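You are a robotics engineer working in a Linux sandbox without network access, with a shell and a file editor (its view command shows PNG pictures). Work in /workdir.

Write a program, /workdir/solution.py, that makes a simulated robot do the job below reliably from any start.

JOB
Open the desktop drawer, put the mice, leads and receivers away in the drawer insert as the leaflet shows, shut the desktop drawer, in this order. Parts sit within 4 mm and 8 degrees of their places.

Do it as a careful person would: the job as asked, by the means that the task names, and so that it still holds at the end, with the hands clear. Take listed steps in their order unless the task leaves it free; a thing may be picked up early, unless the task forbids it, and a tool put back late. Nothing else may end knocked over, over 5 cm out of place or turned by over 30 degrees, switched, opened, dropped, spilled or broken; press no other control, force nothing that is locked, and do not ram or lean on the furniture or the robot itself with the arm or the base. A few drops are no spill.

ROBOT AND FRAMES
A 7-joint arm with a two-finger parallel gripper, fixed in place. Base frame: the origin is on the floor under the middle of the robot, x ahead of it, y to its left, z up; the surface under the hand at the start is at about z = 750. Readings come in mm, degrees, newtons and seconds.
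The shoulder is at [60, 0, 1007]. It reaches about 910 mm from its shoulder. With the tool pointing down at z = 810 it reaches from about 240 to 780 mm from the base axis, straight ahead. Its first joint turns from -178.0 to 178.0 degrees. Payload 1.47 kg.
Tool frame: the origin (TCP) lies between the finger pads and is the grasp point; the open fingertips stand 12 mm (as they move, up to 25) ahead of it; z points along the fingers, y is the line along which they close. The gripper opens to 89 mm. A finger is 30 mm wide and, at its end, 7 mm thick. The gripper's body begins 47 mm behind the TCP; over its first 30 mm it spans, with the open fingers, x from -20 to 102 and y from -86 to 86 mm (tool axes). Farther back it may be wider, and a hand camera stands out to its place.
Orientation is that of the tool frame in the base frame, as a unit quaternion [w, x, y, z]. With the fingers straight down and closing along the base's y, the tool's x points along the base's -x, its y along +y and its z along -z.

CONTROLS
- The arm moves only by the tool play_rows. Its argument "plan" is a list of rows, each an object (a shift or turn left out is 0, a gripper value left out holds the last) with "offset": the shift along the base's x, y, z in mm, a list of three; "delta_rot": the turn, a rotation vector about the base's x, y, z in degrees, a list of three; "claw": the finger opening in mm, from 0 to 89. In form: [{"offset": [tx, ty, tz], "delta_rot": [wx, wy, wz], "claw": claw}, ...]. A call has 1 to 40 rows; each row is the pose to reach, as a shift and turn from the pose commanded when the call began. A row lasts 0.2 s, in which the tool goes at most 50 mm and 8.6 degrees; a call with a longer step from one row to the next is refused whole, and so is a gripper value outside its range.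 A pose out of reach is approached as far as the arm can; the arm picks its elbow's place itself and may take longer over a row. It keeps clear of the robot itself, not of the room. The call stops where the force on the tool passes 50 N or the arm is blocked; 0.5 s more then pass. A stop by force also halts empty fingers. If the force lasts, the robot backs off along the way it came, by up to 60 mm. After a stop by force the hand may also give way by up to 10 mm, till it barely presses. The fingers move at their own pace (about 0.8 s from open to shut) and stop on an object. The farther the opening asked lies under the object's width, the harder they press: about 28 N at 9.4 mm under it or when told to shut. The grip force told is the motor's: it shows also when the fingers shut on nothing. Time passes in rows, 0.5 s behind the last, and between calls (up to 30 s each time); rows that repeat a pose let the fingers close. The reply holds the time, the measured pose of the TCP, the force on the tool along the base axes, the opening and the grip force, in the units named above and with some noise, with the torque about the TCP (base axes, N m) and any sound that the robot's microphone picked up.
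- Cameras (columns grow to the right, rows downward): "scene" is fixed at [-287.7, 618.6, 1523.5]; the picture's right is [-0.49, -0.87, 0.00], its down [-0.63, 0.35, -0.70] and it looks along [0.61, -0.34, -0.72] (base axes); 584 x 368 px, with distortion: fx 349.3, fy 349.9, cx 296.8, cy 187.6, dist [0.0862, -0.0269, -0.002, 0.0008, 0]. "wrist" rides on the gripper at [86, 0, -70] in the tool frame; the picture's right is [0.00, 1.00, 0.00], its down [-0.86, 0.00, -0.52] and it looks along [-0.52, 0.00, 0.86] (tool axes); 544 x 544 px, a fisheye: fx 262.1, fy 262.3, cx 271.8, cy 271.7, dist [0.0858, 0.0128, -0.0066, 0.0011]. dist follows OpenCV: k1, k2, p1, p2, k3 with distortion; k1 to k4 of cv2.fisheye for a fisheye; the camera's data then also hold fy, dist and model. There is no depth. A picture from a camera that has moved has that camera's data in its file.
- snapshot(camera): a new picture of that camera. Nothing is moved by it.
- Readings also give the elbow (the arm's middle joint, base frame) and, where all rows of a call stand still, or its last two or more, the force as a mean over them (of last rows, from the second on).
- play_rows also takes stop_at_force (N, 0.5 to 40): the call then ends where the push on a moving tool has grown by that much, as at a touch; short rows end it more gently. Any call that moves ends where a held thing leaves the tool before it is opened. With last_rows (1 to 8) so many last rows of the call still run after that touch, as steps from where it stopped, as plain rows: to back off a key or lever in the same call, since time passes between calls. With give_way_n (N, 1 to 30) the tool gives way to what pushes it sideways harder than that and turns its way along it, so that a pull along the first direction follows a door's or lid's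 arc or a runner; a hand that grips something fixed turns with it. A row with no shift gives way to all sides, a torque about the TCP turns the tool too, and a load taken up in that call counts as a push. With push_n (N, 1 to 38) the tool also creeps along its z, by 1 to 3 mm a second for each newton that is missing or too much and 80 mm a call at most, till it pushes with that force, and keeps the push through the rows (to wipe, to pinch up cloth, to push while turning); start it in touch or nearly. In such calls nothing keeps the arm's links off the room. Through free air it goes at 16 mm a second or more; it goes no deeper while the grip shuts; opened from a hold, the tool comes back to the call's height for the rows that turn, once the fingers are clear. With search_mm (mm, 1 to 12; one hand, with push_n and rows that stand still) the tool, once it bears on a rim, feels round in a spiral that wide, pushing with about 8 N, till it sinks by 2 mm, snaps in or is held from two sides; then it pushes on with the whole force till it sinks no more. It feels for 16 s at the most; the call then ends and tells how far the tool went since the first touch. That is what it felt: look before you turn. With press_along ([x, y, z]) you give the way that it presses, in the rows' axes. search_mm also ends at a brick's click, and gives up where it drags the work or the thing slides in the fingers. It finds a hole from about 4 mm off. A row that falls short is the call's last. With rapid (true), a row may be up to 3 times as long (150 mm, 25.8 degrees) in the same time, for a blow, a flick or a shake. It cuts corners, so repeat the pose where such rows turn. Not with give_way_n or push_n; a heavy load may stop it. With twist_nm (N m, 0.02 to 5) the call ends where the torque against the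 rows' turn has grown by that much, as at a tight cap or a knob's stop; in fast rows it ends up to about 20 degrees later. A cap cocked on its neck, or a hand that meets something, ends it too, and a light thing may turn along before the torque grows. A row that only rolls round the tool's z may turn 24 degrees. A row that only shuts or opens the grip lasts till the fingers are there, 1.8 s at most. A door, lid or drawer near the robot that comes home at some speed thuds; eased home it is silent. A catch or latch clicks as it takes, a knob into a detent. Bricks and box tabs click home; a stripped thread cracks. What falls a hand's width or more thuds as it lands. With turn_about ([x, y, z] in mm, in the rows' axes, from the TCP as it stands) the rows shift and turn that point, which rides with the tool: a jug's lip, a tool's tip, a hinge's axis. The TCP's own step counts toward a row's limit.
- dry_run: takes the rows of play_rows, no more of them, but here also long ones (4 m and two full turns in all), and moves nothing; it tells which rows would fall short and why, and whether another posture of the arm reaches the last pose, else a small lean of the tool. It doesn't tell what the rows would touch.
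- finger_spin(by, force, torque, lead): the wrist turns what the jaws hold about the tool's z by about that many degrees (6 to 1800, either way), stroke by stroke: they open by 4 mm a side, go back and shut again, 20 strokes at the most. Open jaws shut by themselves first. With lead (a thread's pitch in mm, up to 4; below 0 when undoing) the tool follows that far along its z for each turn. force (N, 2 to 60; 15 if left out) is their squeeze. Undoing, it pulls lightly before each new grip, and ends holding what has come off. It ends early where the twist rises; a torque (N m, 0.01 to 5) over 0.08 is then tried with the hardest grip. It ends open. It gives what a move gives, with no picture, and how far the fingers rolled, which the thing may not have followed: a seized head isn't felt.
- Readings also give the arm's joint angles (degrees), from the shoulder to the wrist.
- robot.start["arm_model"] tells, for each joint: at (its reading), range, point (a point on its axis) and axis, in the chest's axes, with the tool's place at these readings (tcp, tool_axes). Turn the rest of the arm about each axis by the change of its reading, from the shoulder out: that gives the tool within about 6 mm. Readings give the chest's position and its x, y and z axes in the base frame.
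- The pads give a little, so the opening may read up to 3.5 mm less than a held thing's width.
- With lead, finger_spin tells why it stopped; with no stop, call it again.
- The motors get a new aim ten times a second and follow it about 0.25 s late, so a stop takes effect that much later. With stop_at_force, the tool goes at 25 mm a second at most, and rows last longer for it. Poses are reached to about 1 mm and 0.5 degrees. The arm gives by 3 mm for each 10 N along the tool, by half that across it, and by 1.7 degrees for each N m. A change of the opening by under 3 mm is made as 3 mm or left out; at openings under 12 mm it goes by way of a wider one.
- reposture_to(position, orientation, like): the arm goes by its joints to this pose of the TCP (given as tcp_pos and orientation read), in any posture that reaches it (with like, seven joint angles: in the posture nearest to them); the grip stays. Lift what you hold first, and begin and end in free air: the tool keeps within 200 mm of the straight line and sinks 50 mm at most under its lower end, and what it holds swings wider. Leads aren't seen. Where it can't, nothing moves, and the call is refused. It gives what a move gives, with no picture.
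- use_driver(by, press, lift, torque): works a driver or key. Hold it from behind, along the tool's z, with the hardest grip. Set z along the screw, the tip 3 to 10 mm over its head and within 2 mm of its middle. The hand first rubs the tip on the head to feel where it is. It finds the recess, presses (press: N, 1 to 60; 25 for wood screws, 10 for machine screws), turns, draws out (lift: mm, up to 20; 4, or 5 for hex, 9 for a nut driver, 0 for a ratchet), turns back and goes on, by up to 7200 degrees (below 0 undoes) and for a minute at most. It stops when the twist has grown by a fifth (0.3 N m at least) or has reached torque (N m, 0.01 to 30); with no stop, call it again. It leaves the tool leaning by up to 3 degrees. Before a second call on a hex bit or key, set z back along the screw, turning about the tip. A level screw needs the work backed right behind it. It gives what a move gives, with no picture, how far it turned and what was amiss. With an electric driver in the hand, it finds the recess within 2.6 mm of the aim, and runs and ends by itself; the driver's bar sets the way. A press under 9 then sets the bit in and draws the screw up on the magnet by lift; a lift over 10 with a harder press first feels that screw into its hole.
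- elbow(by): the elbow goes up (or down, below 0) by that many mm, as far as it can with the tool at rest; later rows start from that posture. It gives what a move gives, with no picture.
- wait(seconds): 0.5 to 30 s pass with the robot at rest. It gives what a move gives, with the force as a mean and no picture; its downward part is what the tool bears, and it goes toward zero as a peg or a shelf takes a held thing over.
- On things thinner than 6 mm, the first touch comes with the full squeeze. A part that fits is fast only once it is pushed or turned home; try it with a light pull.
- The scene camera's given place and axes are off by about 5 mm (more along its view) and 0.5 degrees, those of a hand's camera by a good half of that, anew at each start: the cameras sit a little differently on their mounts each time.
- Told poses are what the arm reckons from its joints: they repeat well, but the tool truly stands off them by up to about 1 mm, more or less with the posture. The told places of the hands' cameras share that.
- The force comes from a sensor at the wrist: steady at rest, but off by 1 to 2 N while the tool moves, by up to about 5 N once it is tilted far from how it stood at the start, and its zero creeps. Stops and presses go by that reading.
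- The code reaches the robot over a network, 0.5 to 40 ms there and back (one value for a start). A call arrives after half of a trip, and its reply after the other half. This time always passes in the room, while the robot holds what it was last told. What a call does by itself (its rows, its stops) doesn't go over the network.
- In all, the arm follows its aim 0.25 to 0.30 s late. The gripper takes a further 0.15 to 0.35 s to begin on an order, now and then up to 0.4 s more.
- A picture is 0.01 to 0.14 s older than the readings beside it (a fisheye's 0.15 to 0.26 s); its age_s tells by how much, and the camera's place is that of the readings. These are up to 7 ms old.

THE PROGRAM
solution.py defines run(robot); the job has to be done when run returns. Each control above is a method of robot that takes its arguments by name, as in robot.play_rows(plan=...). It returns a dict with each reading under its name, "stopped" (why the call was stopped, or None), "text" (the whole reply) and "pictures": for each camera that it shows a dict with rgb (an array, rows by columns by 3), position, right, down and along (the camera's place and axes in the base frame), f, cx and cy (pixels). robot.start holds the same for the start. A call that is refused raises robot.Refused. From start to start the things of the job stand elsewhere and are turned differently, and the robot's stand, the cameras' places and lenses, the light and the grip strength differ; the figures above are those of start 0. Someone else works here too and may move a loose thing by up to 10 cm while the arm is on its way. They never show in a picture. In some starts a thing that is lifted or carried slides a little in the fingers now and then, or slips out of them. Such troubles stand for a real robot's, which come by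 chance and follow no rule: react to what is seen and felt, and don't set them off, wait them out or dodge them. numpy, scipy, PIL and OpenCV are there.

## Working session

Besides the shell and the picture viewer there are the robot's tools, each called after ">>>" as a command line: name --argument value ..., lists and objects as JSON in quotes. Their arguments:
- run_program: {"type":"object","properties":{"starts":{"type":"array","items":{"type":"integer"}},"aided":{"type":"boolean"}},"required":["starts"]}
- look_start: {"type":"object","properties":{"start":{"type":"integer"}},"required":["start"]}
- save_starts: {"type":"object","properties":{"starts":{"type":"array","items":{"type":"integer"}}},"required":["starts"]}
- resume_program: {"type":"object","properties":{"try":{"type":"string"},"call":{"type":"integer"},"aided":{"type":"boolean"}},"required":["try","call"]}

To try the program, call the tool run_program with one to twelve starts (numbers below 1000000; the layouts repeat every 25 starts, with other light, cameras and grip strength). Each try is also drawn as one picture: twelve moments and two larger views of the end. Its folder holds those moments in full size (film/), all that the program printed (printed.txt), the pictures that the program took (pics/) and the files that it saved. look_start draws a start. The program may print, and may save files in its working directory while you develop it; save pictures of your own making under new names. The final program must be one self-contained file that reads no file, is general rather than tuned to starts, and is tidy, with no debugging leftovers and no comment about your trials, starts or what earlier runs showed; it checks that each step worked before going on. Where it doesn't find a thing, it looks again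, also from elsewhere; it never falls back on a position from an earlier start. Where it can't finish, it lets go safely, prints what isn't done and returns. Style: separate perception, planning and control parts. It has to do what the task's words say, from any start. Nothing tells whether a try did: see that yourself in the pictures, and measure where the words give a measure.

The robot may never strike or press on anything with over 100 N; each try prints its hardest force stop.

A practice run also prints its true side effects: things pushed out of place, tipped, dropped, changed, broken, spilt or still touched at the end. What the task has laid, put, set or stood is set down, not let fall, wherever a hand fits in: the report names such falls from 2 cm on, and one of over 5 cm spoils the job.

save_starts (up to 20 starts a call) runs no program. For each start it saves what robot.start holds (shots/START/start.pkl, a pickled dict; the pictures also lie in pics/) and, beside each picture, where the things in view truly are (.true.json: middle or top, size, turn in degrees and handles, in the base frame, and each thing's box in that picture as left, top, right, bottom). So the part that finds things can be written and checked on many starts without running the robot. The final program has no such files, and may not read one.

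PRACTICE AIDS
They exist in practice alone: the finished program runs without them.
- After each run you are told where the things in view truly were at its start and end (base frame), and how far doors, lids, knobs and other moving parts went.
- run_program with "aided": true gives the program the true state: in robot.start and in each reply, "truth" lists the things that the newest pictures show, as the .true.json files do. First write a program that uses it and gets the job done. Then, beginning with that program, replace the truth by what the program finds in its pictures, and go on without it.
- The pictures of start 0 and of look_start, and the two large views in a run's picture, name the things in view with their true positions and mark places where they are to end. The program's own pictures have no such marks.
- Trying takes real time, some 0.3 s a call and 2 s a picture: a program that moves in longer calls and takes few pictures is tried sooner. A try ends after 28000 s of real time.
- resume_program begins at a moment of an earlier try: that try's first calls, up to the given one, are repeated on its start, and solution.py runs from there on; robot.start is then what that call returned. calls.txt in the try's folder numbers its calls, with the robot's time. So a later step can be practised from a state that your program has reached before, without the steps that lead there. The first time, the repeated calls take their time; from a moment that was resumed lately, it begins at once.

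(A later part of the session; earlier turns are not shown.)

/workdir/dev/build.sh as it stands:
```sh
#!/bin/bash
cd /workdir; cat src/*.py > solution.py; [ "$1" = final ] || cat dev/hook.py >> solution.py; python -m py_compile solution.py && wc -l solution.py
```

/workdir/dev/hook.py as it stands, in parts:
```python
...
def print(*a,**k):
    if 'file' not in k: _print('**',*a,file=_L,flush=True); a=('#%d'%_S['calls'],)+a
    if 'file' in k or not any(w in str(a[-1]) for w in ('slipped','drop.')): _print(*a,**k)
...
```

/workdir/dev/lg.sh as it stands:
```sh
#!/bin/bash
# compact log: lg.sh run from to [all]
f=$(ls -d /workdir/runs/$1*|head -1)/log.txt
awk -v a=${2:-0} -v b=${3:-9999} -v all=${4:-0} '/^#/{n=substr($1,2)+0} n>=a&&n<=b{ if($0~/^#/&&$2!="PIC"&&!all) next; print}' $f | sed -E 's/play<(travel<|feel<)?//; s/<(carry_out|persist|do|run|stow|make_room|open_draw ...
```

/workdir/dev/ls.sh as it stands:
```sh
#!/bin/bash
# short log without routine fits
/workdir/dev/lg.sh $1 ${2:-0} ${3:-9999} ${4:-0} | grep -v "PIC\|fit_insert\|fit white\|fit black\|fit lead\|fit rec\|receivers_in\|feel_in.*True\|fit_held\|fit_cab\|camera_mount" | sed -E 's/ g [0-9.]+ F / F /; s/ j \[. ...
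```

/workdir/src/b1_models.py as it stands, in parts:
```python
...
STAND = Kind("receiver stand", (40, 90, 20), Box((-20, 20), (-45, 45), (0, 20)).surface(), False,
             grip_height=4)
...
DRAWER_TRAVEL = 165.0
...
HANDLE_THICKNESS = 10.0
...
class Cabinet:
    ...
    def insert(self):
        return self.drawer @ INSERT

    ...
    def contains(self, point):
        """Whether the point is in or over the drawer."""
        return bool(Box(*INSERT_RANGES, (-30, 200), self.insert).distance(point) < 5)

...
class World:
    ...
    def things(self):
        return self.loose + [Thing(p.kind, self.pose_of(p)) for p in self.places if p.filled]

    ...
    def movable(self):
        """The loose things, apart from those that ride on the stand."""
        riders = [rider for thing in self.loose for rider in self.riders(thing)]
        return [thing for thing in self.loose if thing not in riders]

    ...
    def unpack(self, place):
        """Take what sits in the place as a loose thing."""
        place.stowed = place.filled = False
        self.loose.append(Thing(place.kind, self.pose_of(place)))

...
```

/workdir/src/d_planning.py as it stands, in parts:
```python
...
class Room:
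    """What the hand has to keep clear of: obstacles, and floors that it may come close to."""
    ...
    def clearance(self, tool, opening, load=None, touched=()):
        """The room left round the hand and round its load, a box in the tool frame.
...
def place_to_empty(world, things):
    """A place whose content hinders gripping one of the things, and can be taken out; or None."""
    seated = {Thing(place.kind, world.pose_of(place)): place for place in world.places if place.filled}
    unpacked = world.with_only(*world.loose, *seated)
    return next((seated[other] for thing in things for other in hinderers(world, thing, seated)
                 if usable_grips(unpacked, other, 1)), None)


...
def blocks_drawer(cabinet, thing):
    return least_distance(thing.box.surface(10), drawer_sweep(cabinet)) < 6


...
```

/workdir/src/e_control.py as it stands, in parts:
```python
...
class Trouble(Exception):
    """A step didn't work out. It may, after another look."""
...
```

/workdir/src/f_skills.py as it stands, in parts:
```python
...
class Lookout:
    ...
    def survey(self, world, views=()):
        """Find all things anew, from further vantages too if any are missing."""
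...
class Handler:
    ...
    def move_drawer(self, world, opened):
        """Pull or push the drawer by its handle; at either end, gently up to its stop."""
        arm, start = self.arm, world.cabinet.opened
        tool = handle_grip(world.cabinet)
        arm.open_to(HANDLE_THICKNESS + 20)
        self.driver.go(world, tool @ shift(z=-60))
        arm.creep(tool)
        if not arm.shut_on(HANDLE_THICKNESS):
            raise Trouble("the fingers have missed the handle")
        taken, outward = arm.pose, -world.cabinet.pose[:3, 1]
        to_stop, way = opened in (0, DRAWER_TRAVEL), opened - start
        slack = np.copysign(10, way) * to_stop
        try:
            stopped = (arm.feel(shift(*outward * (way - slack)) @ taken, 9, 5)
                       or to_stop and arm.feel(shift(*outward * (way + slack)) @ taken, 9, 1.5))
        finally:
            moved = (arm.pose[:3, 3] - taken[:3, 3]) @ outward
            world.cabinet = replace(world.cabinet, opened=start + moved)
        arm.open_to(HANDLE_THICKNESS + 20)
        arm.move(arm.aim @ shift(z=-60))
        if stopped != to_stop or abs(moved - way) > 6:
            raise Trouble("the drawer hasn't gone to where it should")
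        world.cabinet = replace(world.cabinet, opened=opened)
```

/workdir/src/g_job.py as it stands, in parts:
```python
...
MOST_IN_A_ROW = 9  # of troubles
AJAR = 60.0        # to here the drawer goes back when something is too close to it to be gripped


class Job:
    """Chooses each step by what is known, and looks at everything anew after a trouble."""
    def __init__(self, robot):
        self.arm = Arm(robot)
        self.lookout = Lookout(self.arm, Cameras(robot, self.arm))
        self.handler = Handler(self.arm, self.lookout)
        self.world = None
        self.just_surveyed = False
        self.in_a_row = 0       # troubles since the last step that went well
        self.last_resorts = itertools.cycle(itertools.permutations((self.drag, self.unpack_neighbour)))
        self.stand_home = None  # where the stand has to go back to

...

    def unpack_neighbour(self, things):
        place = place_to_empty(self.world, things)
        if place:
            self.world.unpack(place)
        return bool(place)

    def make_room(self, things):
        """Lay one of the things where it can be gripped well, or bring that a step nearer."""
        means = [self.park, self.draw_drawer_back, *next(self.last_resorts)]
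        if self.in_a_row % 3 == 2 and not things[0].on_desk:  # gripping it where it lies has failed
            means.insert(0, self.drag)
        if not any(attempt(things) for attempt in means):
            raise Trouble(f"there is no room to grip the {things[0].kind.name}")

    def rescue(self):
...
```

View /workdir/v/a.png

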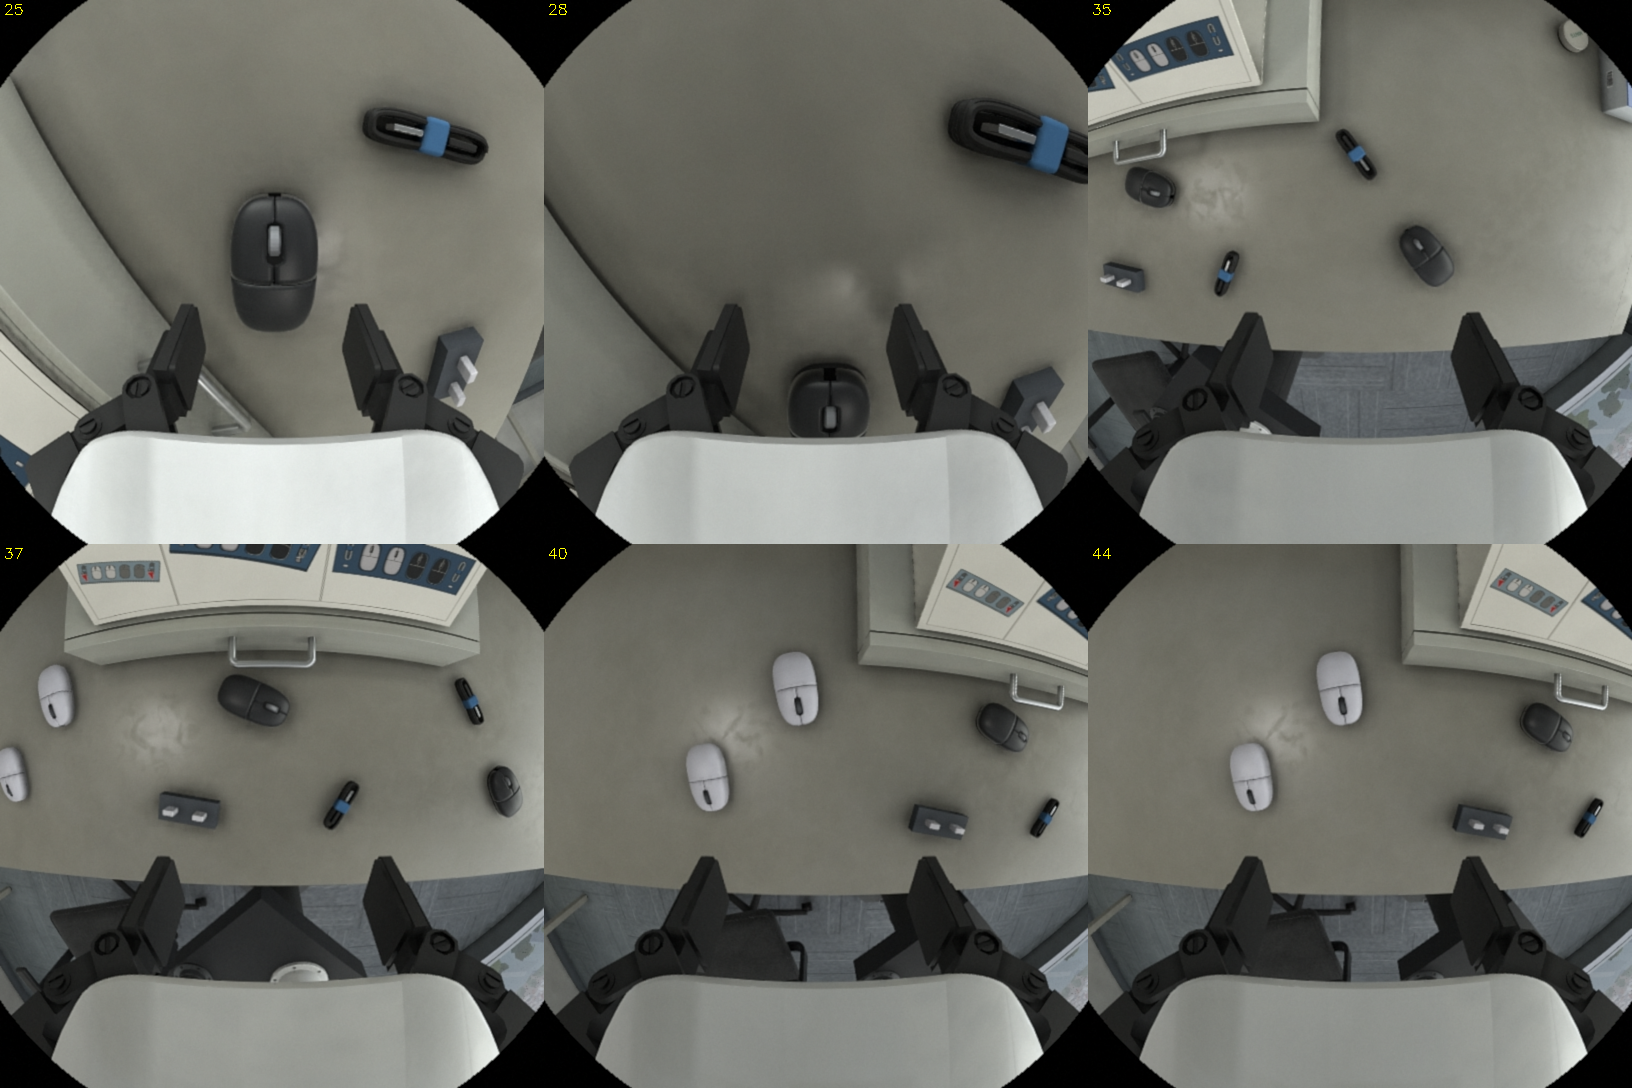

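```bash
cd /workdir && cat src/d_planning.py
```

```text
# ======================================================================================
# Planning
# ======================================================================================

SHOULDER = np.array([60.0, 0.0, 1007.0])
WRIST_BEHIND_TCP, WRIST_OFFSET = 247.0, 76.0
MAX_STRETCH = 640.0       # from the shoulder to the wrist
MAX_WRIST_ROLL = 166.0    # of the last joint
MAST_BEARING = 102.0      # farther to the left, the mast on the robot's stand is in the forearm's way
MAST_SWIVEL = 30.0        # of the elbow, to get round the mast
FINGER_PLAY = 14.0        # by so much the fingers open wider than what they go for
LOOK_HEIGHT = 55.0        # from so far above its grip the hand looks at a thing
HOVER = 22.0              # so far over the insert a thing is held while its place is looked at
CARRY_HEIGHT = 45.0       # a load is lifted by so much, to pass over what lies on the desk
LEAST_ROOM = 2.0          # round the hand at a grip
HEADROOM = 100.0          # so far up the way has to be free from a grip
UNSEEN_COST = 6.0         # of a grip that has to do without a close look


def pointing_down(azimuth, lean=0.0):
    """A tool orientation with the camera on the azimuth's side, raised by the lean."""
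    return turn(z=azimuth) @ turn(x=180) @ turn(y=lean)


def wrist_of(tool):
    return tool[:3, 3] - WRIST_BEHIND_TCP * tool[:3, 2] - SHOULDER


def wrist_roll(tool):
    """The last joint's angle at this tool pose, with the elbow up."""
    return wrap(bearing(wrist_of(tool)) - bearing(tool[:3, 0]))


def stretch(tool):
    wrist = wrist_of(tool)
    outward = unit(wrist * (1, 1, 0))
    outward = unit(outward - tool[:3, 2] * (outward @ tool[:3, 2]))
    return float(np.linalg.norm(wrist - WRIST_OFFSET * outward))


def leans_far(tool):
    return tool[2, 2] > -0.8


def unleaned(tool):
    """The pose itself or, if the hand leans far in it, that of the upright hand."""
    return shift(*tool[:3, 3]) @ pointing_down(bearing(tool[:3, 0])) if leans_far(tool) else tool


def within_reach(tool):
    if not 150 < stretch(tool) < MAX_STRETCH:
        return False
    if leans_far(tool):
        *_, elbow, twist, _, roll = joints_for(tool, swivel_for(tool))
        return elbow < 160 and abs(twist) < 95 and abs(roll) < MAX_WRIST_ROLL - 6
    return abs(wrist_roll(tool) + swivel_for(tool)) < MAX_WRIST_ROLL


def past_mast(tool):
    """By how many degrees the wrist is farther to the left than it can be with the elbow up."""
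    return max(bearing(wrist_of(tool)) - MAST_BEARING, 0)


def swivel_for(tool):
    return MAST_SWIVEL if past_mast(tool) else 0


def joints_for(tool, swivel):
    """Rough joint angles for a tool pose, with the elbow up or swivelled so far to the right."""
    upper_arm, forearm = 297.7, 351.2
    wrist, length = wrist_of(tool), min(stretch(tool), MAX_STRETCH)
    lean = np.degrees(np.arctan2(tool[:3, 2] @ unit(wrist * (1, 1, 0)), -tool[2, 2]))
    rise = np.arcsin(np.clip((wrist[2] - WRIST_OFFSET * np.sin(np.radians(lean))) / length, -1, 1))
    spread = np.arccos((upper_arm ** 2 + length ** 2 - forearm ** 2) / (2 * upper_arm * length))
    bend = np.arccos((upper_arm ** 2 + forearm ** 2 - length ** 2) / (2 * upper_arm * forearm))
    shoulder, elbow = 79.8 - np.degrees(rise + spread), 202.9 - np.degrees(bend)
    upper = turn(*unit(wrist) * swivel) @ turn(z=bearing(wrist)) @ turn(y=shoulder)
    hand = inverse(upper @ turn(y=elbow)) @ tool @ turn(z=180)
    first = euler_angles(upper) if swivel else (bearing(wrist), shoulder, 0)
    if swivel or abs(hand[1, 2]) > 0.5:
        return [*first, elbow, *euler_angles(hand)]
    return [*first, elbow, 0, 180 - shoulder - elbow - lean, wrist_roll(tool)]


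@functools.lru_cache(maxsize=None)
def hand_points(opening):
    """Points on the hand. The fingers' points come first; their count is given too."""
    fingers = np.vstack([box.surface(8) for box in finger_boxes(opening)])
    rest = np.vstack([box.surface(14) for box in (HAND_BODY, *HAND_FITTINGS)])
    return np.vstack([fingers, rest]), len(fingers)


def least_distance(points, boxes, enough=30.0):
    """The distance between the points and the nearest box, told exactly up to enough."""
    middle = points.mean(0)
    radius = np.linalg.norm(points - middle, axis=1).max()
    near = [box for box in boxes if box.distance(middle) < radius + enough]
    return min([enough] + [float(box.distance(points).min()) for box in near])


class Room:
    """What the hand has to keep clear of: obstacles, and floors that it may come close to."""

    def __init__(self, world):
        self.cabinet = world.cabinet
        self.obstacles = world.cabinet.walls() + [thing.box for thing in world.things()]
        self.floors = [world.cabinet.insert_box(), Box((-2000, 2000), (-2000, 2000), (0, DESK_HEIGHT))]

    def clearance(self, tool, opening, load=None, touched=()):
        """The room left round the hand and round its load, a box in the tool frame.

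        The load may brush along the touched obstacles.
        """
        points, count = hand_points(round(opening))
        fingers, rest = np.split(apply(tool, points), [count])
        lowest = fingers[fingers[:, 2] < fingers[:, 2].min() + 15]
        rooms = [least_distance(rest, self.obstacles + self.floors) - 3,
                 least_distance(fingers, self.obstacles),
                 3 * least_distance(lowest, self.floors) + 5]
        if load:
            points = apply(tool, load.surface(10))
            rooms += [least_distance(points, [box for box in self.obstacles if box not in touched]),
                      least_distance(points, self.floors) + 7]
        return min(rooms)

    def way_out(self, tool, opening, load=None):
        """Poses that lead from a grip to where the way up is free, and the room left on the way.

        From under the drawer's handle a load is drawn forward. Empty fingers pass along the thing,
        and go back along themselves where one of them is under it.
        """
        if not (within_reach(tool) and within_reach(raised(tool, HEADROOM))):
            return None, 0.0
        at_grip = self.clearance(tool, opening)
        if at_grip < LEAST_ROOM:
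            return None, 0.0
        points = apply(tool, load.surface(10)) if load else None
        touched = [box for box in self.obstacles if load and least_distance(points, [box], 5) < LEAST_ROOM]
        forward, along = -self.cabinet.pose[:3, 1], unit(tool[:3, 0] * (1, 1, 0))
        sidestep = shift(*35 * (forward if load else along * np.sign(along @ forward)))
        ways = [[tool], [tool, raised(tool, 5), sidestep @ raised(tool, 5)]]
        for way in [[tool, tool @ shift(z=-45)]] if abs(tool[2, 1]) > 0.5 and not load else ways:
            room = at_grip
            for pose in way[1:] + [raised(way[-1], height) for height in np.linspace(20, HEADROOM, 5)]:
                room = min(room, self.clearance(pose, opening, load, touched))
                if room < LEAST_ROOM:
                    break
            else:
                return way, room
        return None, 0.0

    def ways(self, tool, transfer):
        """The ways out from the transfer's grip at this pose, with empty fingers and with the load."""
        grip = transfer.grip
        return [self.way_out(tool, grip.opening, load)[0] for load in (None, grip.load(transfer.thing.kind))]

    def route(self, start, goal, roll_now, opening, load=None):
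        """Legs that lead up from start, across as low as is safe, and down to goal."""
        before, after = unleaned(start), unleaned(goal)
        roll = roll_now + wrap(wrist_roll(before) - roll_now)
        swing = wrap(bearing(wrist_of(after)) - bearing(wrist_of(before))) - (wrist_roll(after) - roll)
        low, high = sorted((start[2, 3], goal[2, 3]))
        for level in np.arange(min(low + HEADROOM - LOOK_HEIGHT, high), high + 300, 15):
            first, second, third, last = (raised(pose, max(level - pose[2, 3], 0))
                                          for pose in (start, before, after, goal))
            across = [Leg(first, second), Leg(second, third, swing), Leg(third, last)]
            if all(self.is_free(leg, 12, opening, load) for leg in across):
                return [Leg(start, first), *across, Leg(last, goal)]
        return None

    def is_free(self, leg, margin, opening, load=None):
        count = 2 + int(max(np.linalg.norm(leg.way) / 15, leg.angle / 8))
        return all(self.clearance(leg.at(share), opening, load) > margin
                   for share in np.linspace(0, 1, count))

    def hides(self, tool, point):
        """Whether the drawer's front stands between the hand's camera and the point."""
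        return bool(self.cabinet.front_box().grown(4).hides(apply(tool, CAMERA), np.array([point]))[0])


class Leg:
    """A straight move on which the tool swings about the vertical by a given angle."""

    def __init__(self, start, goal, swing=None):
        if swing is None:
            swing = wrap(bearing(goal[:3, 0]) - bearing(start[:3, 0]))
        self.start, self.swing = start, swing
        self.way = goal[:3, 3] - start[:3, 3]
        self.tilt = difference(start, turn(z=-swing) @ goal)[1]
        self.angle = abs(swing) + np.linalg.norm(self.tilt)

    def at(self, share):
        pose = turn(z=share * self.swing) @ turn(*share * self.tilt) @ self.start
        pose[:3, 3] = self.start[:3, 3] + share * self.way
        return pose

    def rows(self, step):
        """Poses at most step mm and 8 degrees apart, setting off and arriving gently."""
        rows = max(np.linalg.norm(self.way) / step, self.angle / 8)
        if rows < 0.005:
            return []
        paces = np.r_[1 / 3, 2 / 3, np.ones(max(int(np.ceil(rows)) - 2, 0)), 2 / 3, 1 / 3]
        return [self.at(share) for share in np.cumsum(paces) / paces.sum()]


@dataclass(eq=False)
class Grip:
    hold: np.ndarray      # the tool in the thing's frame, once the fingers are shut
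    approach: np.ndarray  # the same before; the fingers may come aslant and right the thing
    width: float
    opening: float
    cost: float

    def load(self, kind):
        return kind.box(inverse(self.hold))


def grip_at(kind, azimuth, lean=0, aside=0, slant=0, lift=0, skew=0, up=(0, 0, 1)):
    """A grip with the fingertips' middle so far aside, towards the camera, of the thing's middle.

    Lean, slant and skew turn the hand about its y, x and z from upright; up is in the thing's frame.
    """
    width = kind.size[0 if azimuth % 180 else 1]
    cost = abs(lean) / 6 + abs(aside) / 5 + abs(slant) / 2 + lift + abs(skew) / 4 + 10 * (azimuth % 180 == 0)
    x, y, z = apply(turn(z=-azimuth), up)
    roll, lean = np.degrees(np.arctan2(-y, z)), lean - np.degrees(np.arcsin(x))
    height = kind.grip_height + lift + FINGER_HALF_WIDTH * abs(np.sin(np.radians(lean)))
    middle = turn(z=azimuth) @ shift(z=kind.size[2] / 2)
    tips = shift(aside, 0, height - kind.size[2] / 2)
    tool = pointing_down(0, lean) @ shift(z=-fingertip_reach(width))
    askew = middle @ turn(x=roll) @ turn(z=skew)
    span = max(width, 2 * np.abs(apply(inverse(askew), kind.body)[:, 1]).max() - 2)
    return Grip(middle @ tips @ tool, askew @ tips @ turn(x=slant) @ tool, width,
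                min(span + FINGER_PLAY, FULL_OPENING), cost)


@functools.lru_cache(maxsize=32)
def grips_for(kind, up=None):
    """The ways to take a thing from above, plainest first. For one that is astray, up is given."""
    small = kind.name == RECEIVER.name
    azimuths = (90, -90, 0, 180) if kind is LEAD or up and kind.size[1] < FULL_OPENING else (90, -90)
    if up:
        shares = (0, 0.2) if kind in MICE else (0, 0.2, 0.4)  # a mouse's dome gives no hold
        lifts = np.multiply(shares, kind.size[2] - kind.grip_height)
        more = [(0, 9, -9) if small else (0, 12, -12, 24, -24), (0, 12, -12), lifts,
                (0, 22, -22) if small else [0], [up]]
    else:
        more = [] if small else [(0, 11, -11), (0, 9, -9)]
    choices = itertools.product(azimuths, (0, 10, -10, 18, -18, 28), *more)
    return sorted((grip_at(kind, *choice) for choice in choices), key=lambda grip: grip.cost)


@functools.lru_cache(maxsize=None)
def rightings_for(kind):
    """Grips on a fallen thing, each with a pose in its frame in which it stands or tips upright."""
    def tipped(rotation, y=0):
        pose = shift(y=y) @ turn(*rotation) @ shift(z=-kind.size[2] / 2)
        return raised(pose, -kind.box(pose).surface()[:, 2].min())

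    if kind in LYING_RECEIVERS:
        return [(grip_at(kind, -90, lean=52, aside=-1.3), tipped((90, 0, 0)))]
    if kind in (*MICE_ON_BACK, LEAD_ON_BACK):  # end over end, to come down where it lay
        aside, ahead = (-30, 35) if kind is LEAD_ON_BACK else (-15, 39)
        return [(grip_at(kind, -90 * end, lean=60, aside=aside), tipped((118 * end, 0, 0), ahead * end))
                for end in (1, -1)]
    lift, angle = (9, 45) if kind is LEAD_ON_SIDE else (0, 38)
    return [(grip_at(kind, azimuth, lift=lift), tipped((0, -angle, 0))) for azimuth in (90, -90)]


def can_reach_to_right(kind, pose):
    return any(within_reach(pose @ grip.approach) and within_reach(pose @ tipped @ grip.hold)
               for grip, tipped in rightings_for(kind))


@dataclass(eq=False)
class Transfer:
    thing: Thing
    grip: Grip
    goal: np.ndarray
    cost: float
    place: Place = None  # if the goal is in the insert


def grips_on(world, thing):
    return grips_for(thing.kind, tuple(thing.pose[2, :3].round(3)) if thing in world.astray() else None)


def penalty(room, kind, tool, grip, straight=False):
    """The cost of having the hand with its load at this pose; infinite where it can't be."""
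    way, spare = room.way_out(tool, grip.opening, grip.load(kind))
    if way is None or straight and len(way) > 1 or room.way_out(tool, grip.opening)[0] is None:
        return np.inf
    return max(12 - spare, 0) / 2 + max(abs(wrist_roll(tool)) - 140, 0) / 10 + past_mast(tool) / 5


def plan_transfer(world, thing, goal, place=None, grips=None):
    """The best way to take the thing and put it at the goal, or None."""
    room, best, least = Room(world.without(thing)), None, np.inf
    for grip in grips or grips_on(world, thing):
        if grip.cost >= least:
            break
        if not within_reach(thing.pose @ grip.approach):
            continue
        if place and room.hides(raised(goal @ grip.hold, place.depth + HOVER), goal[:3, 3]):
            continue
        cost = grip.cost + penalty(room, thing.kind, goal @ grip.hold, grip, bool(place))
        if cost < least:
            tool = thing.pose @ grip.approach
            hidden = room.hides(raised(tool, LOOK_HEIGHT), apply(thing.pose, thing.kind.top))
            cost += penalty(room, thing.kind, tool, grip) + UNSEEN_COST * hidden
            if cost < least:
                distance, angle = gap(thing.pose, goal)
                best, least = Transfer(thing, grip, goal, cost + distance / 150 + angle / 90, place), cost
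    return best


def cheapest(transfers):
    return min(filter(None, transfers), key=lambda transfer: transfer.cost, default=None)


def plan_stowing(world, thing):
    """The best way to put the thing into an empty place, or first to stand it up; or None."""
    if thing.kind.standing:
        return cheapest(plan_transfer(world, thing, thing.pose @ tipped, grips=[grip])
                        for grip, tipped in rightings_for(thing.kind))
    ways_round = (IDENTITY, END_FOR_END) if thing.kind is RECEIVER else (IDENTITY,)
    return cheapest(plan_transfer(world, thing, world.pose_of(place) @ way, place)
                    for place in world.empty_places(thing.kind) for way in ways_round)


def way_round_front(cabinet, start, goal):
    """Poses by way of which a load gets to the goal in the drawer without being lifted over its front."""
    (_, start_y, _), (x, y, _) = apply(inverse(cabinet.drawer), [start[:3, 3], goal[:3, 3]])
    beside = shift(*cabinet.pose[:3, 0] * (np.copysign(HALF_FRONT + 50, x) - x)) @ goal
    before = shift(*cabinet.pose[:3, 1] * (-70 - y)) @ beside
    poses = [before, beside] if start_y < 35 else []
    return poses if all(within_reach(pose) and not past_mast(pose) for pose in poses) else []


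def can_be_stowed(world, thing, pose):
    """Whether, with the drawer open, the thing or its riders can go from this pose to the insert."""
    parts = world.moved(thing, pose)
    earlier = STOWING_ORDER[:STOWING_ORDER.index(thing.kind)] if thing.kind in (*MICE, LEAD) else ()
    rest = [other for other in world.without(thing).loose if other.kind not in earlier]
    then = replace(world, loose=rest + parts).with_drawer_at(DRAWER_TRAVEL)
    return all(plan_stowing(then, part) for part in parts if part.kind is not STAND)


def is_usable(grip, thing, room):
    return penalty(room, thing.kind, thing.pose @ grip.approach, grip) < np.inf


def usable_grips(world, thing, most):
    """The plainest grips by which the thing can be taken from where it is."""
    room = Room(world.without(thing))
    usable = (grip for grip in grips_on(world, thing) if is_usable(grip, thing, room))
    return list(itertools.islice(usable, most))


def plan_parking(world, thing, away_from=()):
    """A way to put the thing elsewhere on the desk, from where it can be stowed; or None."""
    grips = usable_grips(world, thing, 30)
    for spot in itertools.islice(parking_spots(world, thing, away_from), 60 if grips else 0):
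        transfer = plan_transfer(world, thing, spot, grips=grips)
        if transfer and can_be_stowed(world, thing, spot):
            return transfer
    return None


def hinderers(world, thing, others):
    """The fewest of these others that would have to go for the thing to be gripped."""
    rooms = [(other, Room(world.with_only(other, *world.riders(other)))) for other in others
             if other is not thing and gap(other.pose, thing.pose)[0] < 250]
    return min(([other for other, room in rooms if not is_usable(grip, thing, room)]
                for grip in usable_grips(world.with_only(thing), thing, 24)), key=len, default=[])


def plan_making_room(world, things):
    """A way to park one of the things or, if none can be, one that hinders that; or None."""
    things = [thing for thing in world.movable() if {thing, *world.riders(thing)} & set(things)]
    plans = itertools.chain((plan_parking(world, thing) for thing in things),
                            (plan_parking(world, other, [thing]) for thing in things
                             for other in hinderers(world, thing, world.movable())))
    return next(filter(None, plans), None)


def place_to_empty(world, things):
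    """A place whose content hinders gripping one of the things, and can be taken out; or None."""
    seated = {Thing(place.kind, world.pose_of(place)): place for place in world.places if place.filled}
    unpacked = world.with_only(*world.loose, *seated)
    return next((seated[other] for thing in things for other in hinderers(world, thing, seated)
                 if usable_grips(unpacked, other, 1)), None)


@dataclass
class Drag:
    tool: np.ndarray  # with the fingertips on the thing's shoulders
    way: np.ndarray
    opening: float


def plan_drag(world, thing):
    """A way to lay the fingertips on the thing and draw it into the open; or None."""
    rest, body = world.without(thing), apply(thing.pose, thing.kind.body)
    room, opening = Room(rest), 0.75 * np.ptp(thing.kind.body[:, 0])
    top = shift(*thing.middle[:2], body[:, 2].max() - 2)

    def crowding(way):
        return sum(np.maximum(20 - box.distance(body + way), 0).mean() ** 2 for box in room.obstacles)

    def gives_grip(way):
        moved = Thing(thing.kind, shift(*way) @ thing.pose)
        return bool(usable_grips(replace(rest, loose=rest.loose + [moved]), moved, 1))

    inside = world.cabinet.contains(thing.middle)  # there a pull to the back only takes the drawer along
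    ways = [world.cabinet.pose[:3, :2] @ heading * length for heading in COMPASS for length in (25, 40)
            if not (inside and heading[1] > 0.1)]
    ways = sorted((way for way in ways if max(crowding(way / 2), crowding(way)) < crowding(0)), key=crowding)
    for way in sorted(ways[:8], key=lambda way: not gives_grip(way)):
        for lean, azimuth in itertools.product((0, 15, -15), (90, -90)):
            tool = (top @ pointing_down(bearing(thing.pose[:3, 0]) + azimuth, lean)
                    @ shift(z=-fingertip_reach(opening)))
            ends = raised(tool, 12), shift(*way) @ tool  # on the way down it may touch a neighbour
            if all(len(room.way_out(end, opening)[0] or ()) == 1 for end in ends):
                return Drag(tool, way, opening)
    return None


def blocks_drawer(cabinet, thing):
    return least_distance(thing.box.surface(10), drawer_sweep(cabinet)) < 6


def in_the_way(world):
    """The things that the drawer would push, or that couldn't be stowed once it is open."""
    things = [thing for thing in world.movable() if thing.on_desk]
    return ([thing for thing in things if blocks_drawer(world.cabinet, thing)]
            or [thing for thing in things if not can_be_stowed(world, thing, thing.pose)])


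def handle_grip(cabinet):
    """The tool pose for the drawer's handle, leaning away from the front panel."""
    side = 0 if abs(wrist_roll(cabinet.pose @ shift(*HANDLE) @ pointing_down(0))) < 90 else 180
    return cabinet.drawer @ shift(*HANDLE) @ turn(x=20) @ pointing_down(side) @ shift(z=-12)


def drawer_sweep(cabinet):
    """The room that the drawer, its handle and the hand on it take up on their way out."""
    reach = DRAWER_TRAVEL - HANDLE[1]
    return [Box((-HALF_FRONT, HALF_FRONT), (-DRAWER_TRAVEL, 20), (0, CABINET_TOP), cabinet.pose),
            Box((-53, 53), (-reach - 6, 0), (46, 62), cabinet.pose),
            Box((-16, 16), (-reach - 45, 0), (33, 100), cabinet.pose)]


def parking_spots(world, thing, away_from):
    """Free poses on the desk, out of the drawer's way, the handiest first."""
    cabinet = world.cabinet
    here = inverse(cabinet.pose) @ thing.pose
    yaws = [0, 90, -90, 45, -45] if thing.kind.standing else [0, 90, -90]
    if thing.kind is STAND:
        yaws = [bearing(here[:3, 0])]
    _, (front, _) = DESK_STRIP
    spots = grid(np.arange(-500, 501, 20), np.arange(front + 35, 0, 15), yaws)
    radii = np.linalg.norm((apply(cabinet.pose, spots * (1, 1, 0)) - SHOULDER)[:, :2], axis=1)
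    costs = (np.linalg.norm(spots[:, :2] - here[:2, 3], axis=1) + 1.5 * np.abs(spots[:, 2])
             + 3 * np.maximum(np.abs(radii - 480) - 150, 0) + 2 * np.maximum(front + 90 - spots[:, 1], 0))
    outline = thing.kind.box().surface(15)
    taken = [other.box.grown(24) for other in world.without(thing).loose]
    taken += [other.box.grown(70) for other in away_from] + [box.grown(14) for box in drawer_sweep(cabinet)]
    taken.append(Box((-HALF_FRONT - 50, HALF_FRONT + 50), (-DRAWER_TRAVEL, 260), (0, 100), cabinet.pose))
    offered = [(*here[:2, 3], bearing(here[:3, 0]))] if thing.on_desk else []
    for spot in spots[np.argsort(costs)]:
        if any(np.hypot(*spot[:2] - other[:2]) < 26 and abs(spot[2] - other[2]) < 20 for other in offered):
            continue
        local = shift(*spot[:2]) @ turn(z=spot[2])
        pose = cabinet.pose @ local
        points = apply(pose, outline)
        if (apply(local, outline)[:, 1].min() > front + 12 and not past_mast(pose)
                and least_distance(points, taken) > 0
                and world.is_bare(points[thing.box.distance(points) > 25])
                and (not thing.kind.standing or can_reach_to_right(thing.kind, pose))):
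            offered.append(spot)
            yield pose


def vantage(cabinet, x, y, height, lean):
    """A pose from which the camera looks down on the desk, with the cabinet at the picture's top."""
    pose = cabinet.pose @ shift(x, y, height) @ pointing_down(90, lean)
    while past_mast(pose):
        pose = shift(*SHOULDER) @ turn(z=-2) @ shift(*-SHOULDER) @ pose
    inward = shift(*unit((SHOULDER - pose[:3, 3]) * (1, 1, 0)) * 10)
    while stretch(pose) > MAX_STRETCH - 20:
        pose = inward @ pose
    return pose
```

```bash
cd /workdir && python - <<'EOF'
def sub(p,a,b):
    s=open(p).read();assert s.count(a)==1,a;open(p,'w').write(s.replace(a,b))
g='src/g_job.py'
sub(g,'''AJAR = 60.0        # to here the drawer goes back when something is too close to it to be gripped
''','''AJAR = 60.0        # to here the drawer goes back when something is too close to it to be gripped
NUDGE = 85.0       # by so much the drawer's front moves a thing that lies under its handle
NEARLY_SHUT = 15.0
''')
sub(g,'''        self.last_resorts = itertools.cycle(itertools.permutations((self.drag, self.unpack_neighbour)))
''','''        self.last_resorts = itertools.cycle(itertools.permutations((self.drag, self.unpack, self.nudge)))
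''')
sub(g,'''    def unpack_neighbour(self, things):
        place = place_to_empty(self.world, things)
        if place:
            self.world.unpack(place)
        return bool(place)
''','''    def unpack(self, things):
        """Have a stowed thing taken out again, if it hinders gripping one of the things."""
        place = place_to_empty(self.world, things)
        if place:
            self.world.unpack(place)
        return bool(place)

    def nudge(self, things):
        """Ease the drawer out and in again, so that it leaves the things where fingers get at them."""
        helps = can_be_nudged(self.world, things)
        if helps:
            rest = max(self.world.cabinet.opened, NEARLY_SHUT)
            self.move_drawer(min(rest + NUDGE, DRAWER_TRAVEL))
            self.move_drawer(rest)
            self.survey()
        return helps
''')
sub(g,'''        means = [self.park, self.draw_drawer_back, *next(self.last_resorts)]
        if self.in_a_row % 3 == 2 and not things[0].on_desk:  # gripping it where it lies has failed
            means.insert(0, self.drag)
        if not any(attempt(things) for attempt in means):
            raise Trouble(f"there is no room to grip the {things[0].kind.name}")
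''','''        means = [self.park, self.draw_drawer_back]
        if self.in_a_row % 3 == 2 and not things[0].on_desk:  # gripping it where it lies has failed
            means.insert(0, self.drag)
        if not (any(attempt(things) for attempt in means)
                or any(attempt(things) for attempt in next(self.last_resorts))):
            raise Trouble(f"there is no room to grip the {things[0].kind.name}")
''')
sub('src/d_planning.py','''def handle_grip(cabinet):''','''def can_be_nudged(world, things):
    """Whether the drawer's front would move one of the things, and nothing that has to stay put."""
    cabinet = world.cabinet
    blocking = [thing for thing in world.movable()
                if not cabinet.contains(thing.middle) and blocks_drawer(cabinet, thing)]
    return (not cabinet.is_open and any(thing in blocking for thing in things)
            and all(thing.kind is not STAND for thing in blocking)
            and Room(world).clearance(handle_grip(cabinet), HANDLE_OPENING) > 0)


def handle_grip(cabinet):''')
sub('src/d_planning.py','''LOOK_HEIGHT = 55.0 ''','''HANDLE_OPENING = HANDLE_THICKNESS + 20
LOOK_HEIGHT = 55.0 ''')
s=open('src/f_skills.py').read();print(s.count('HANDLE_THICKNESS + 20'));open('src/f_skills.py','w').write(s.replace('HANDLE_THICKNESS + 20','HANDLE_OPENING'))
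EOF
sed -n 168,228p src/b1_models.py; grep -n "class Cameras" -A22 src/e_control.py; grep -n "snapshot" runs/058_start816/calls.txt | head -12 | tr '\n' ';'
```

```text
2
#      x points to the right and y to the back.

DESK_HEIGHT = 750.0
DESK_STRIP = ((-860, 860), (-355, 120))  # the part of the desk that is searched, in x and y
FARTHEST = 920.0  # nothing is looked for farther from the robot's axis
HALF_FRONT = 262.0
CABINET_TOP = 88.0
DRAWER_TRAVEL = 165.0
HANDLE = (0.0, -31.0, 55.0)
HANDLE_THICKNESS = 10.0
LEAFLET_FOOT = shift(0, 25, CABINET_TOP)
INSERT = shift(0, 95, 27)  # the middle of its top face, with the drawer shut
INSERT_SIZE = (475.0, 151.0)
INSERT_RANGES = tuple((-size / 2, size / 2) for size in INSERT_SIZE)
MOUSE_POCKETS = [shift(x, -4.8, -9) for x in (-126, -42, 42, 126)]
LEAD_POCKETS = [shift(x, 16.2, -6.5) for x in (-198, 198)]
RECEIVER_SLOTS = [shift(x, -48.2, -PLUG_LENGTH) for x in (-198, 198)]


@dataclass
class Cabinet:
    pose: np.ndarray
    leaflet: np.ndarray
    opened: float = 0.0

    @property
    def is_open(self):
        return self.opened > DRAWER_TRAVEL - 8

    @property
    def drawer(self):
        return self.pose @ shift(y=-self.opened)

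    @property
    def insert(self):
        return self.drawer @ INSERT

    def at(self, x, y, z):
        return apply(self.pose, (x, y, z))

    def contains(self, point):
        """Whether the point is in or over the drawer."""
        return bool(Box(*INSERT_RANGES, (-30, 200), self.insert).distance(point) < 5)

    def with_insert_at(self, insert):
        """The cabinet as it must stand for its insert to have this pose."""
        opened = self.opened - (inverse(self.insert) @ insert)[1, 3]
        return Cabinet(insert @ inverse(INSERT) @ shift(y=opened), self.leaflet, opened)

    def carcass_boxes(self):
        width, height = SHEET_SIZE
        return [Box((-HALF_FRONT, HALF_FRONT), (20, 260), (0, CABINET_TOP), self.pose),
                Box((-width / 2, width / 2), (0, height), (-20, 0), self.leaflet @ SHEET)]

    def front_box(self):
        return Box((-HALF_FRONT, HALF_FRONT), (0, 18), (0, CABINET_TOP - 1), self.drawer)

    def handle_boxes(self):
        return [Box(x, y, (50, 60), self.drawer)
                for x, y in (((-53, 53), (-36, -26)), ((-53, -43), (-26, 0)), ((43, 53), (-26, 0)))]

127:class Cameras:
128-    """Takes pictures and makes views of them."""
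129-
130-    def __init__(self, robot, arm):
131-        self.robot, self.arm = robot, arm
132-        self.mount = inverse(arm.pose) @ told_camera_pose(robot.start["pictures"]["wrist"])
133-
134-    def picture(self, camera):
135-        return sharpened(self.robot.snapshot(camera=camera)["pictures"][camera])
136-
137-    def scene(self):
138-        picture = self.picture("scene")
139-        return View(picture, told_camera_pose(picture))
140-
141-    def wrist(self):
142-        hand = [box.grown(1).placed(self.arm.pose)
143-                for box in (*finger_boxes(self.arm.opening), HAND_BODY)]
144-        return View(balanced(self.picture("wrist"), self.mount), self.arm.pose @ self.mount, hand)
145-
146-    def calibrate(self, views):
147-        """Find how the hand's camera sits, from its views with open fingers; gives them corrected."""
148-        mount = find_camera_mount([view.picture for view in views], self.mount)
149-        if mount is None:
1:1 0.0 s snapshot;5:5 10.8 s snapshot;8:8 15.4 s snapshot;12:12 20.9 s snapshot;15:15 25.5 s snapshot;19:19 60.6 s snapshot;22:22 65.6 s snapshot;27:27 77.2 s snapshot;29:29 80.3 s snapshot;31:31 83.3 s snapshot;34:34 103.3 s snapshot;37:37 107.2 s snapshot;
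```

```bash
cd /workdir && dev/build.sh
```

```text
2585 solution.py
```

>>> resume_program --try "058_start816" --call 29 --aided true

```text
start 816: the program ran to its end; ended at 970 s after 395 calls; force stops 0; side effects: none; picture: runs/059_start816/film.png
truly, at the start (base frame, mm): desktop drawer middle [497.0, 525.0, 780.0], slid to 0.0 (shut 0.0, open 165.0); white travel mouse middle [184.0, 704.0, 766.0], turned 144.0 degrees; white travel mouse middle [4.0, 711.0, 766.0], turned 141.0 degrees; black travel mouse middle [425.0, 370.0, 766.0], turned -159.0 degrees; black travel mouse middle [617.0, 53.0, 766.0], turned -4.0 degrees; tied lead middle [373.0, 253.0, 758.0], turned 106.0 degrees; white receiver middle [193.0, 429.0, 775.0], turned -55.0 degrees; tied lead middle [645.0, 228.0, 758.0], turned -9.0 degrees; white receiver middle [219.0, 393.0, 775.0], turned -55.0 degrees
truly, at the end (base frame, mm): desktop drawer middle [497.0, 525.0, 780.0], slid to 0.0 (shut 0.0, open 165.0); receiver stand middle [206.0, 411.0, 760.0], turned -55.0 degrees; leaflet middle [540.0, 568.0, 971.0], turned -45.0 degrees
truly, parts that move: desktop drawer slides from 0 (shut) to 165 (open) mm: 0 at the start, 0 to 165 on the way, 0 at the end
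#157 Looking again, as the arm fell short of where it should go.
#395 Everything is put away and the drawer is shut.
calls 395 pics 72 cpu 149 wall 1013
```

```bash
cd /workdir && cp dev/final_v4.py solution.py; dev/ls.sh 059_start816 | cut -c1-190 | head -50; grep "move_drawer" runs/059_start816/log.txt | head -22 | cut -c1-200; grep "^#15[0-7] " runs/059_start816/log.txt | cut -c1-230
```

```text
 SURVEY 00000000 w(-346,-36,16) l(314,-47,8) l(105,-220,8) w(-479,-158,16) b(419,-190,16) b(-24,-73,16) S(-125,-227,10) r^0(-103,-231,26) r^0(-146,-22
 SURVEY 00000000 w(-346,-36,16) w(-479,-158,16) l(105,-220,8) l(315,-47,8) b(-18,-126,16) b(419,-190,16) S(-124,-227,10) r^0(-103,-231,26) r^0(-146,-2
> black [-18 -126 -89] -> [200 -230 0] desk az90 lean0
 SURVEY 00000000 w(-346,-36,16) l(314,-47,8) w(-479,-158,16) l(105,-220,8) b(419,-190,16) b(200,-229,16) S(-124,-227,10) r^0(-103,-231,26) r^0(-146,-2
 locate_drawer 166 change [0 -1 -0]
> white [-346 -36 -170] -> [-126 -76 -0 ] place az-90 lean10
> white [-478 -159 -173] -> [-42 -75 -0 ] place az90 lean0
 feel_in white False probes 1 at [-0 0 3]
 feel_in white False probes 5 at [-0 -0 3]
 feel_in white False probes 5 at [0 -1 3]
** Looking again, as the arm fell short of where it should go.
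 locate_drawer 166 change [0 -0 0]
 SURVEY 10000000 l(106,-220,8) l(315,-46,8) w(-468,-163,16) b(420,-189,16) b(201,-228,16) S(-124,-227,10) r^0(-103,-231,26) r^0(-146,-223,26) 
> white [-467 -162 -177] -> [-42 -76 0 ] place az90 lean0
** Looking again, as the thing slipped out of the fingers.
 locate_drawer 166 change [-0 0 0]
 SURVEY 10000000 w(-468,-163,16) l(106,-220,8) l(315,-46,8) b(420,-190,16) b(201,-228,16) S(-124,-227,10) r^0(-102,-231,26) r^0(-146,-223,26) 
> white [-467 -162 -175] -> [-42 -76 -0 ] place az90 lean0
> black [201 -228 -0] -> [126 -77 -0 ] place az90 lean10
> black [420 -190 40] -> [42 -78 0 ] place az90 lean10
> lead [314 -46 36] -> [198 -56 0 ] place az90 lean10
 plug_depth -0.2
** Looking again, as the thing slipped out of the fingers.
 locate_drawer 166 change [0 1 -0]
 SURVEY 11110000 l(106,-220,8) l(314,-46,8) S(-124,-227,10) r^0(-102,-231,26) r^0(-146,-223,26) 
> lead [313 -46 36] -> [198 -55 -0 ] place az90 lean10
 plug_depth -0.2
> lead [107 -219 151] -> [-198 -56 0 ] place az-90 lean10
 plug_depth 0.3
 feel_in lead False probes 1 at [1 -0 6]
> receiver [-144 -223 170] -> [-198 -119 180 ] place az-90 lean0
> receiver [-102 -231 169] -> [198 -119 180 ] place az-90 lean0
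 locate_drawer 166 change [0 0 0]
** Everything is put away and the drawer is shut.
#14 t129 open_to<move_drawer<move_drawer<nudge<make_room<open_drawer 3 [ 103.6  589.  1040.3] e[ 0.  -0.2  0.1] w 30.1 g 0.1 F [-0.1, 0.0, -0.4] j [ 71  15  21  90 -17  67  51]  
#15 t133 play<travel<follow_route<go<move_drawer<move_drawer 18 [415.9 443.3 918. ] e[ 0.1 -0.4  0.3] w 30.1 g 0.1 F [-0.5, 0.0, -0.3] j [ 42  10  10 120  -8  30 -78]  
#16 t134 play<travel<move<follow_route<go<move_drawer 5 [415.7 444.1 872.5] e[-0.1  0.4 -0.2] w 30.1 g 0.1 F [-0.5, -0.2, -0.2] j [ 42  15  10 122 -11  23 -75]  
#17 t137 play<feel<creep<move_drawer<move_drawer<nudge 12 [430.1 457.9 816.3] e[-0.2 -0.3  0. ] w 30.1 g 0.0 F [-0.4, -0.1, -0.4] j [ 44  24   7 119 -15  17 -72]  
#18 t139 shut_on<move_drawer<move_drawer<nudge<make_room<open_drawer 3 [429.7 457.7 816.1] e[-0.6 -0.4 -0.2] w 9.5 g 28.4 F [-1.2, -1.1, 0.0] j [ 44  24   7 119 -15  17 -72]  
#19 t144 play<feel<move_drawer<move_drawer<nudge<make_room 21 [359.4 387.3 816.4] e[0.3 0.4 0.3] w 9.5 g 27.5 F [1.2, 2.5, -0.3] j [ 44  10   6 141 -18   9 -68]  
#20 t146 open_to<move_drawer<move_drawer<nudge<make_room<open_drawer 3 [359.1 386.8 816.4] e[-0.1 -0.2  0.2] w 30.4 g 0.0 F [-0.2, 0.0, -0.3] j [ 45  10   6 141 -18   9 -67]  
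#21 t147 play<travel<move<move_drawer<move_drawer<nudge 6 [344.6 371.8 872.9] e[-0.1 -0.6  0.3] w 30.4 g 0.1 F [-0.4, 0.2, -0.2] j [ 43  -2  10 144  -7  18 -76]  
#22 t149 play<travel<follow_route<go<move_drawer<move_drawer 5 [345.  372.8 872.4] e[-0.2 -0.  -0.3] w 30.4 g 0.0 F [-0.5, 0.0, -0.5] j [ 43  -2  10 144  -8  18 -75]  
#23 t152 play<feel<creep<move_drawer<move_drawer<nudge 12 [359.6 387.9 816.3] e[-0.1  0.5  0. ] w 30.4 g 0.1 F [-0.3, -0.2, -0.3] j [ 44  10   7 141 -19  10 -66]  
#24 t154 shut_on<move_drawer<move_drawer<nudge<make_room<open_drawer 3 [359.3 387.7 815.9] e[-0.4  0.2 -0.4] w 9.5 g 27.7 F [-1.1, -1.0, -0.2] j [ 44  10   7 141 -19  10 -67]  
#25 t158 play<feel<move_drawer<move_drawer<nudge<make_room 17 [419.2 447.7 815.7] e[-0.1 -0.2 -0.2] w 9.5 g 27.6 F [-2.1, -1.8, -0.6] j [ 44  22   7 122 -15  16 -72]  
#26 t159 open_to<move_drawer<move_drawer<nudge<make_room<open_drawer 3 [419.5 448.1 816.5] e[0.2 0.2 0.6] w 30.4 g 0.1 F [-0.3, -0.2, -0.4] j [ 44  22   6 122 -15  16 -71]  
#27 t161 play<travel<move<move_drawer<move_drawer<nudge 6 [405.  433.3 872.6] e[ 0.2 -0.1  0.2] w 30.4 g 0.1 F [-0.2, -0.1, -0.5] j [ 42  12  10 126 -11  22 -74]  
#65 t270 open_to<move_drawer<move_drawer<open_drawer<do<run 3 [ 108.4  588.2 1040.4] e[-0.  -0.4  0.3] w 29.5 g 0.0 F [-0.6, 0.3, -0.6] j [ 60  16  34  91 -21  67  54]  
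#66 t271 keep_elbow_up<go<move_drawer<move_drawer<open_drawer<do 0 [ 108.4  588.2 1040.4] e[-0.  -0.3  0.2] w 29.5 g 0.1 F [-0.3, 0.2, -0.4] j [ 60  16  34  91 -21  67  54]  
#67 t275 play<travel<follow_route<go<move_drawer<move_drawer 18 [405.2 432.6 917.9] e[-0.  -0.4  0.2] w 29.5 g 0.1 F [-0.5, 0.3, -0.3] j [ 24   8  29 124 -12  30 -74]  
#68 t277 play<travel<move<follow_route<go<move_drawer 5 [405.6 433.3 872.5] e[ 0.4  0.3 -0.2] w 29.5 g 0.0 F [-0.4, 0.2, -0.4] j [ 25  14  26 126 -19  23 -68]  
#69 t280 play<feel<creep<move_drawer<move_drawer<open_drawer 12 [419.6 447.7 816.4] e[-0.1  0.1  0.1] w 29.5 g 0.1 F [-0.5, 0.2, -0.5] j [ 31  24  20 122 -29  18 -61]  
#70 t281 shut_on<move_drawer<move_drawer<open_drawer<do<run 3 [419.5 447.6 816.2] e[-0.2  0.  -0.1] w 9.5 g 27.8 F [-0.3, -0.2, -0.3] j [ 31  24  20 122 -29  18 -62]  
#71 t288 play<feel<move_drawer<move_drawer<open_drawer<do 29 [320.9 348.9 816.3] e[0.3 0.4 0.1] w 9.5 g 28.1 F [0.2, 2.8, -0.2] j [ 27   2  24 152 -22   7 -63]  
#72 t291 play<feel<move_drawer<move_drawer<open_drawer<do 14 [313.  341.  816.3] e[6.5 6.7 0.1] w 9.5 g 27.7 F [1.0, 2.7, -0.2] j [ 27   0  25 154 -20   6 -65] stopped in row 12: the force on the tool
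#150 t456 play<feel<lower<put_into<carry_out<carry_out 12 [366.9 448.  809. ] e[-0.4  0.4 11.9] w 56.9 g 27.8 F [-0.6, 0.4, 0.4] j [ 46  28  13 108 -19  49  26] stopped in row 6: the force on the tool changed by as much as was ask
#151 t458 play<travel<move<put_into<carry_out<carry_out 10 [361.1 453.4 831.2] e[ 0.2 -0.6  0.2] w 56.9 g 28.2 F [-0.5, 0.0, -0.6] j [ 47  26  14 106 -18  52  26]  
#152 t465 play<travel<follow_route<go<put_on_desk<carry_out 33 [ 19.2 711.3 890.5] e[ 8.9 -8.2 -0.5] w 56.9 g 27.7 F [-0.5, -0.5, -1.3] j [  87   71   39   21  -37   92 -127]  
#153 t466 play<travel<follow_route<change_posture<go<put_on_desk 31 [ 18.9 709.  904.9] e[-272.7  302.7  -85.1] w 56.9 g 27.9 F [-0.9, -0.1, -0.5] j [  86   70   39   22  -36   92 -126]  
#154 t467 play<travel<move<change_posture<go<put_on_desk 5 [ 17.4 707.  922.7] e[ -1.5  -2.  -17.3] w 56.9 g 27.7 F [-0.8, -0.2, -0.6] j [  88   69   36   18  -33   94 -128]  
#155 t475 play<feel<free_hand<do<run<run 40 [ 17.9 707.6 785.6] e[ 0.5  0.6 19.9] w 56.9 g 27.9 F [-0.8, 0.2, 0.6] j [  76   68   39   50  -38   71 -120] stopped in row 38: the force on the tool changed by as much as was asked; th
#156 t477 open_to<free_hand<do<run<run 3 [ 17.5 706.9 785.4] e[-0.4 -0.7 -0.2] w 66.8 g 0.0 F [-0.6, 0.0, 0.1] j [  76   68   39   50  -38   71 -120]  
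#157 t480 play<feel<creep<free_hand<do<run 11 [ 17.2 707.3 840.5] e[-0.6 -0.2 -0.1] w 66.8 g 0.1 F [-0.6, -0.4, 0.0] j [  77   64   40   47  -36   77 -121]  
```

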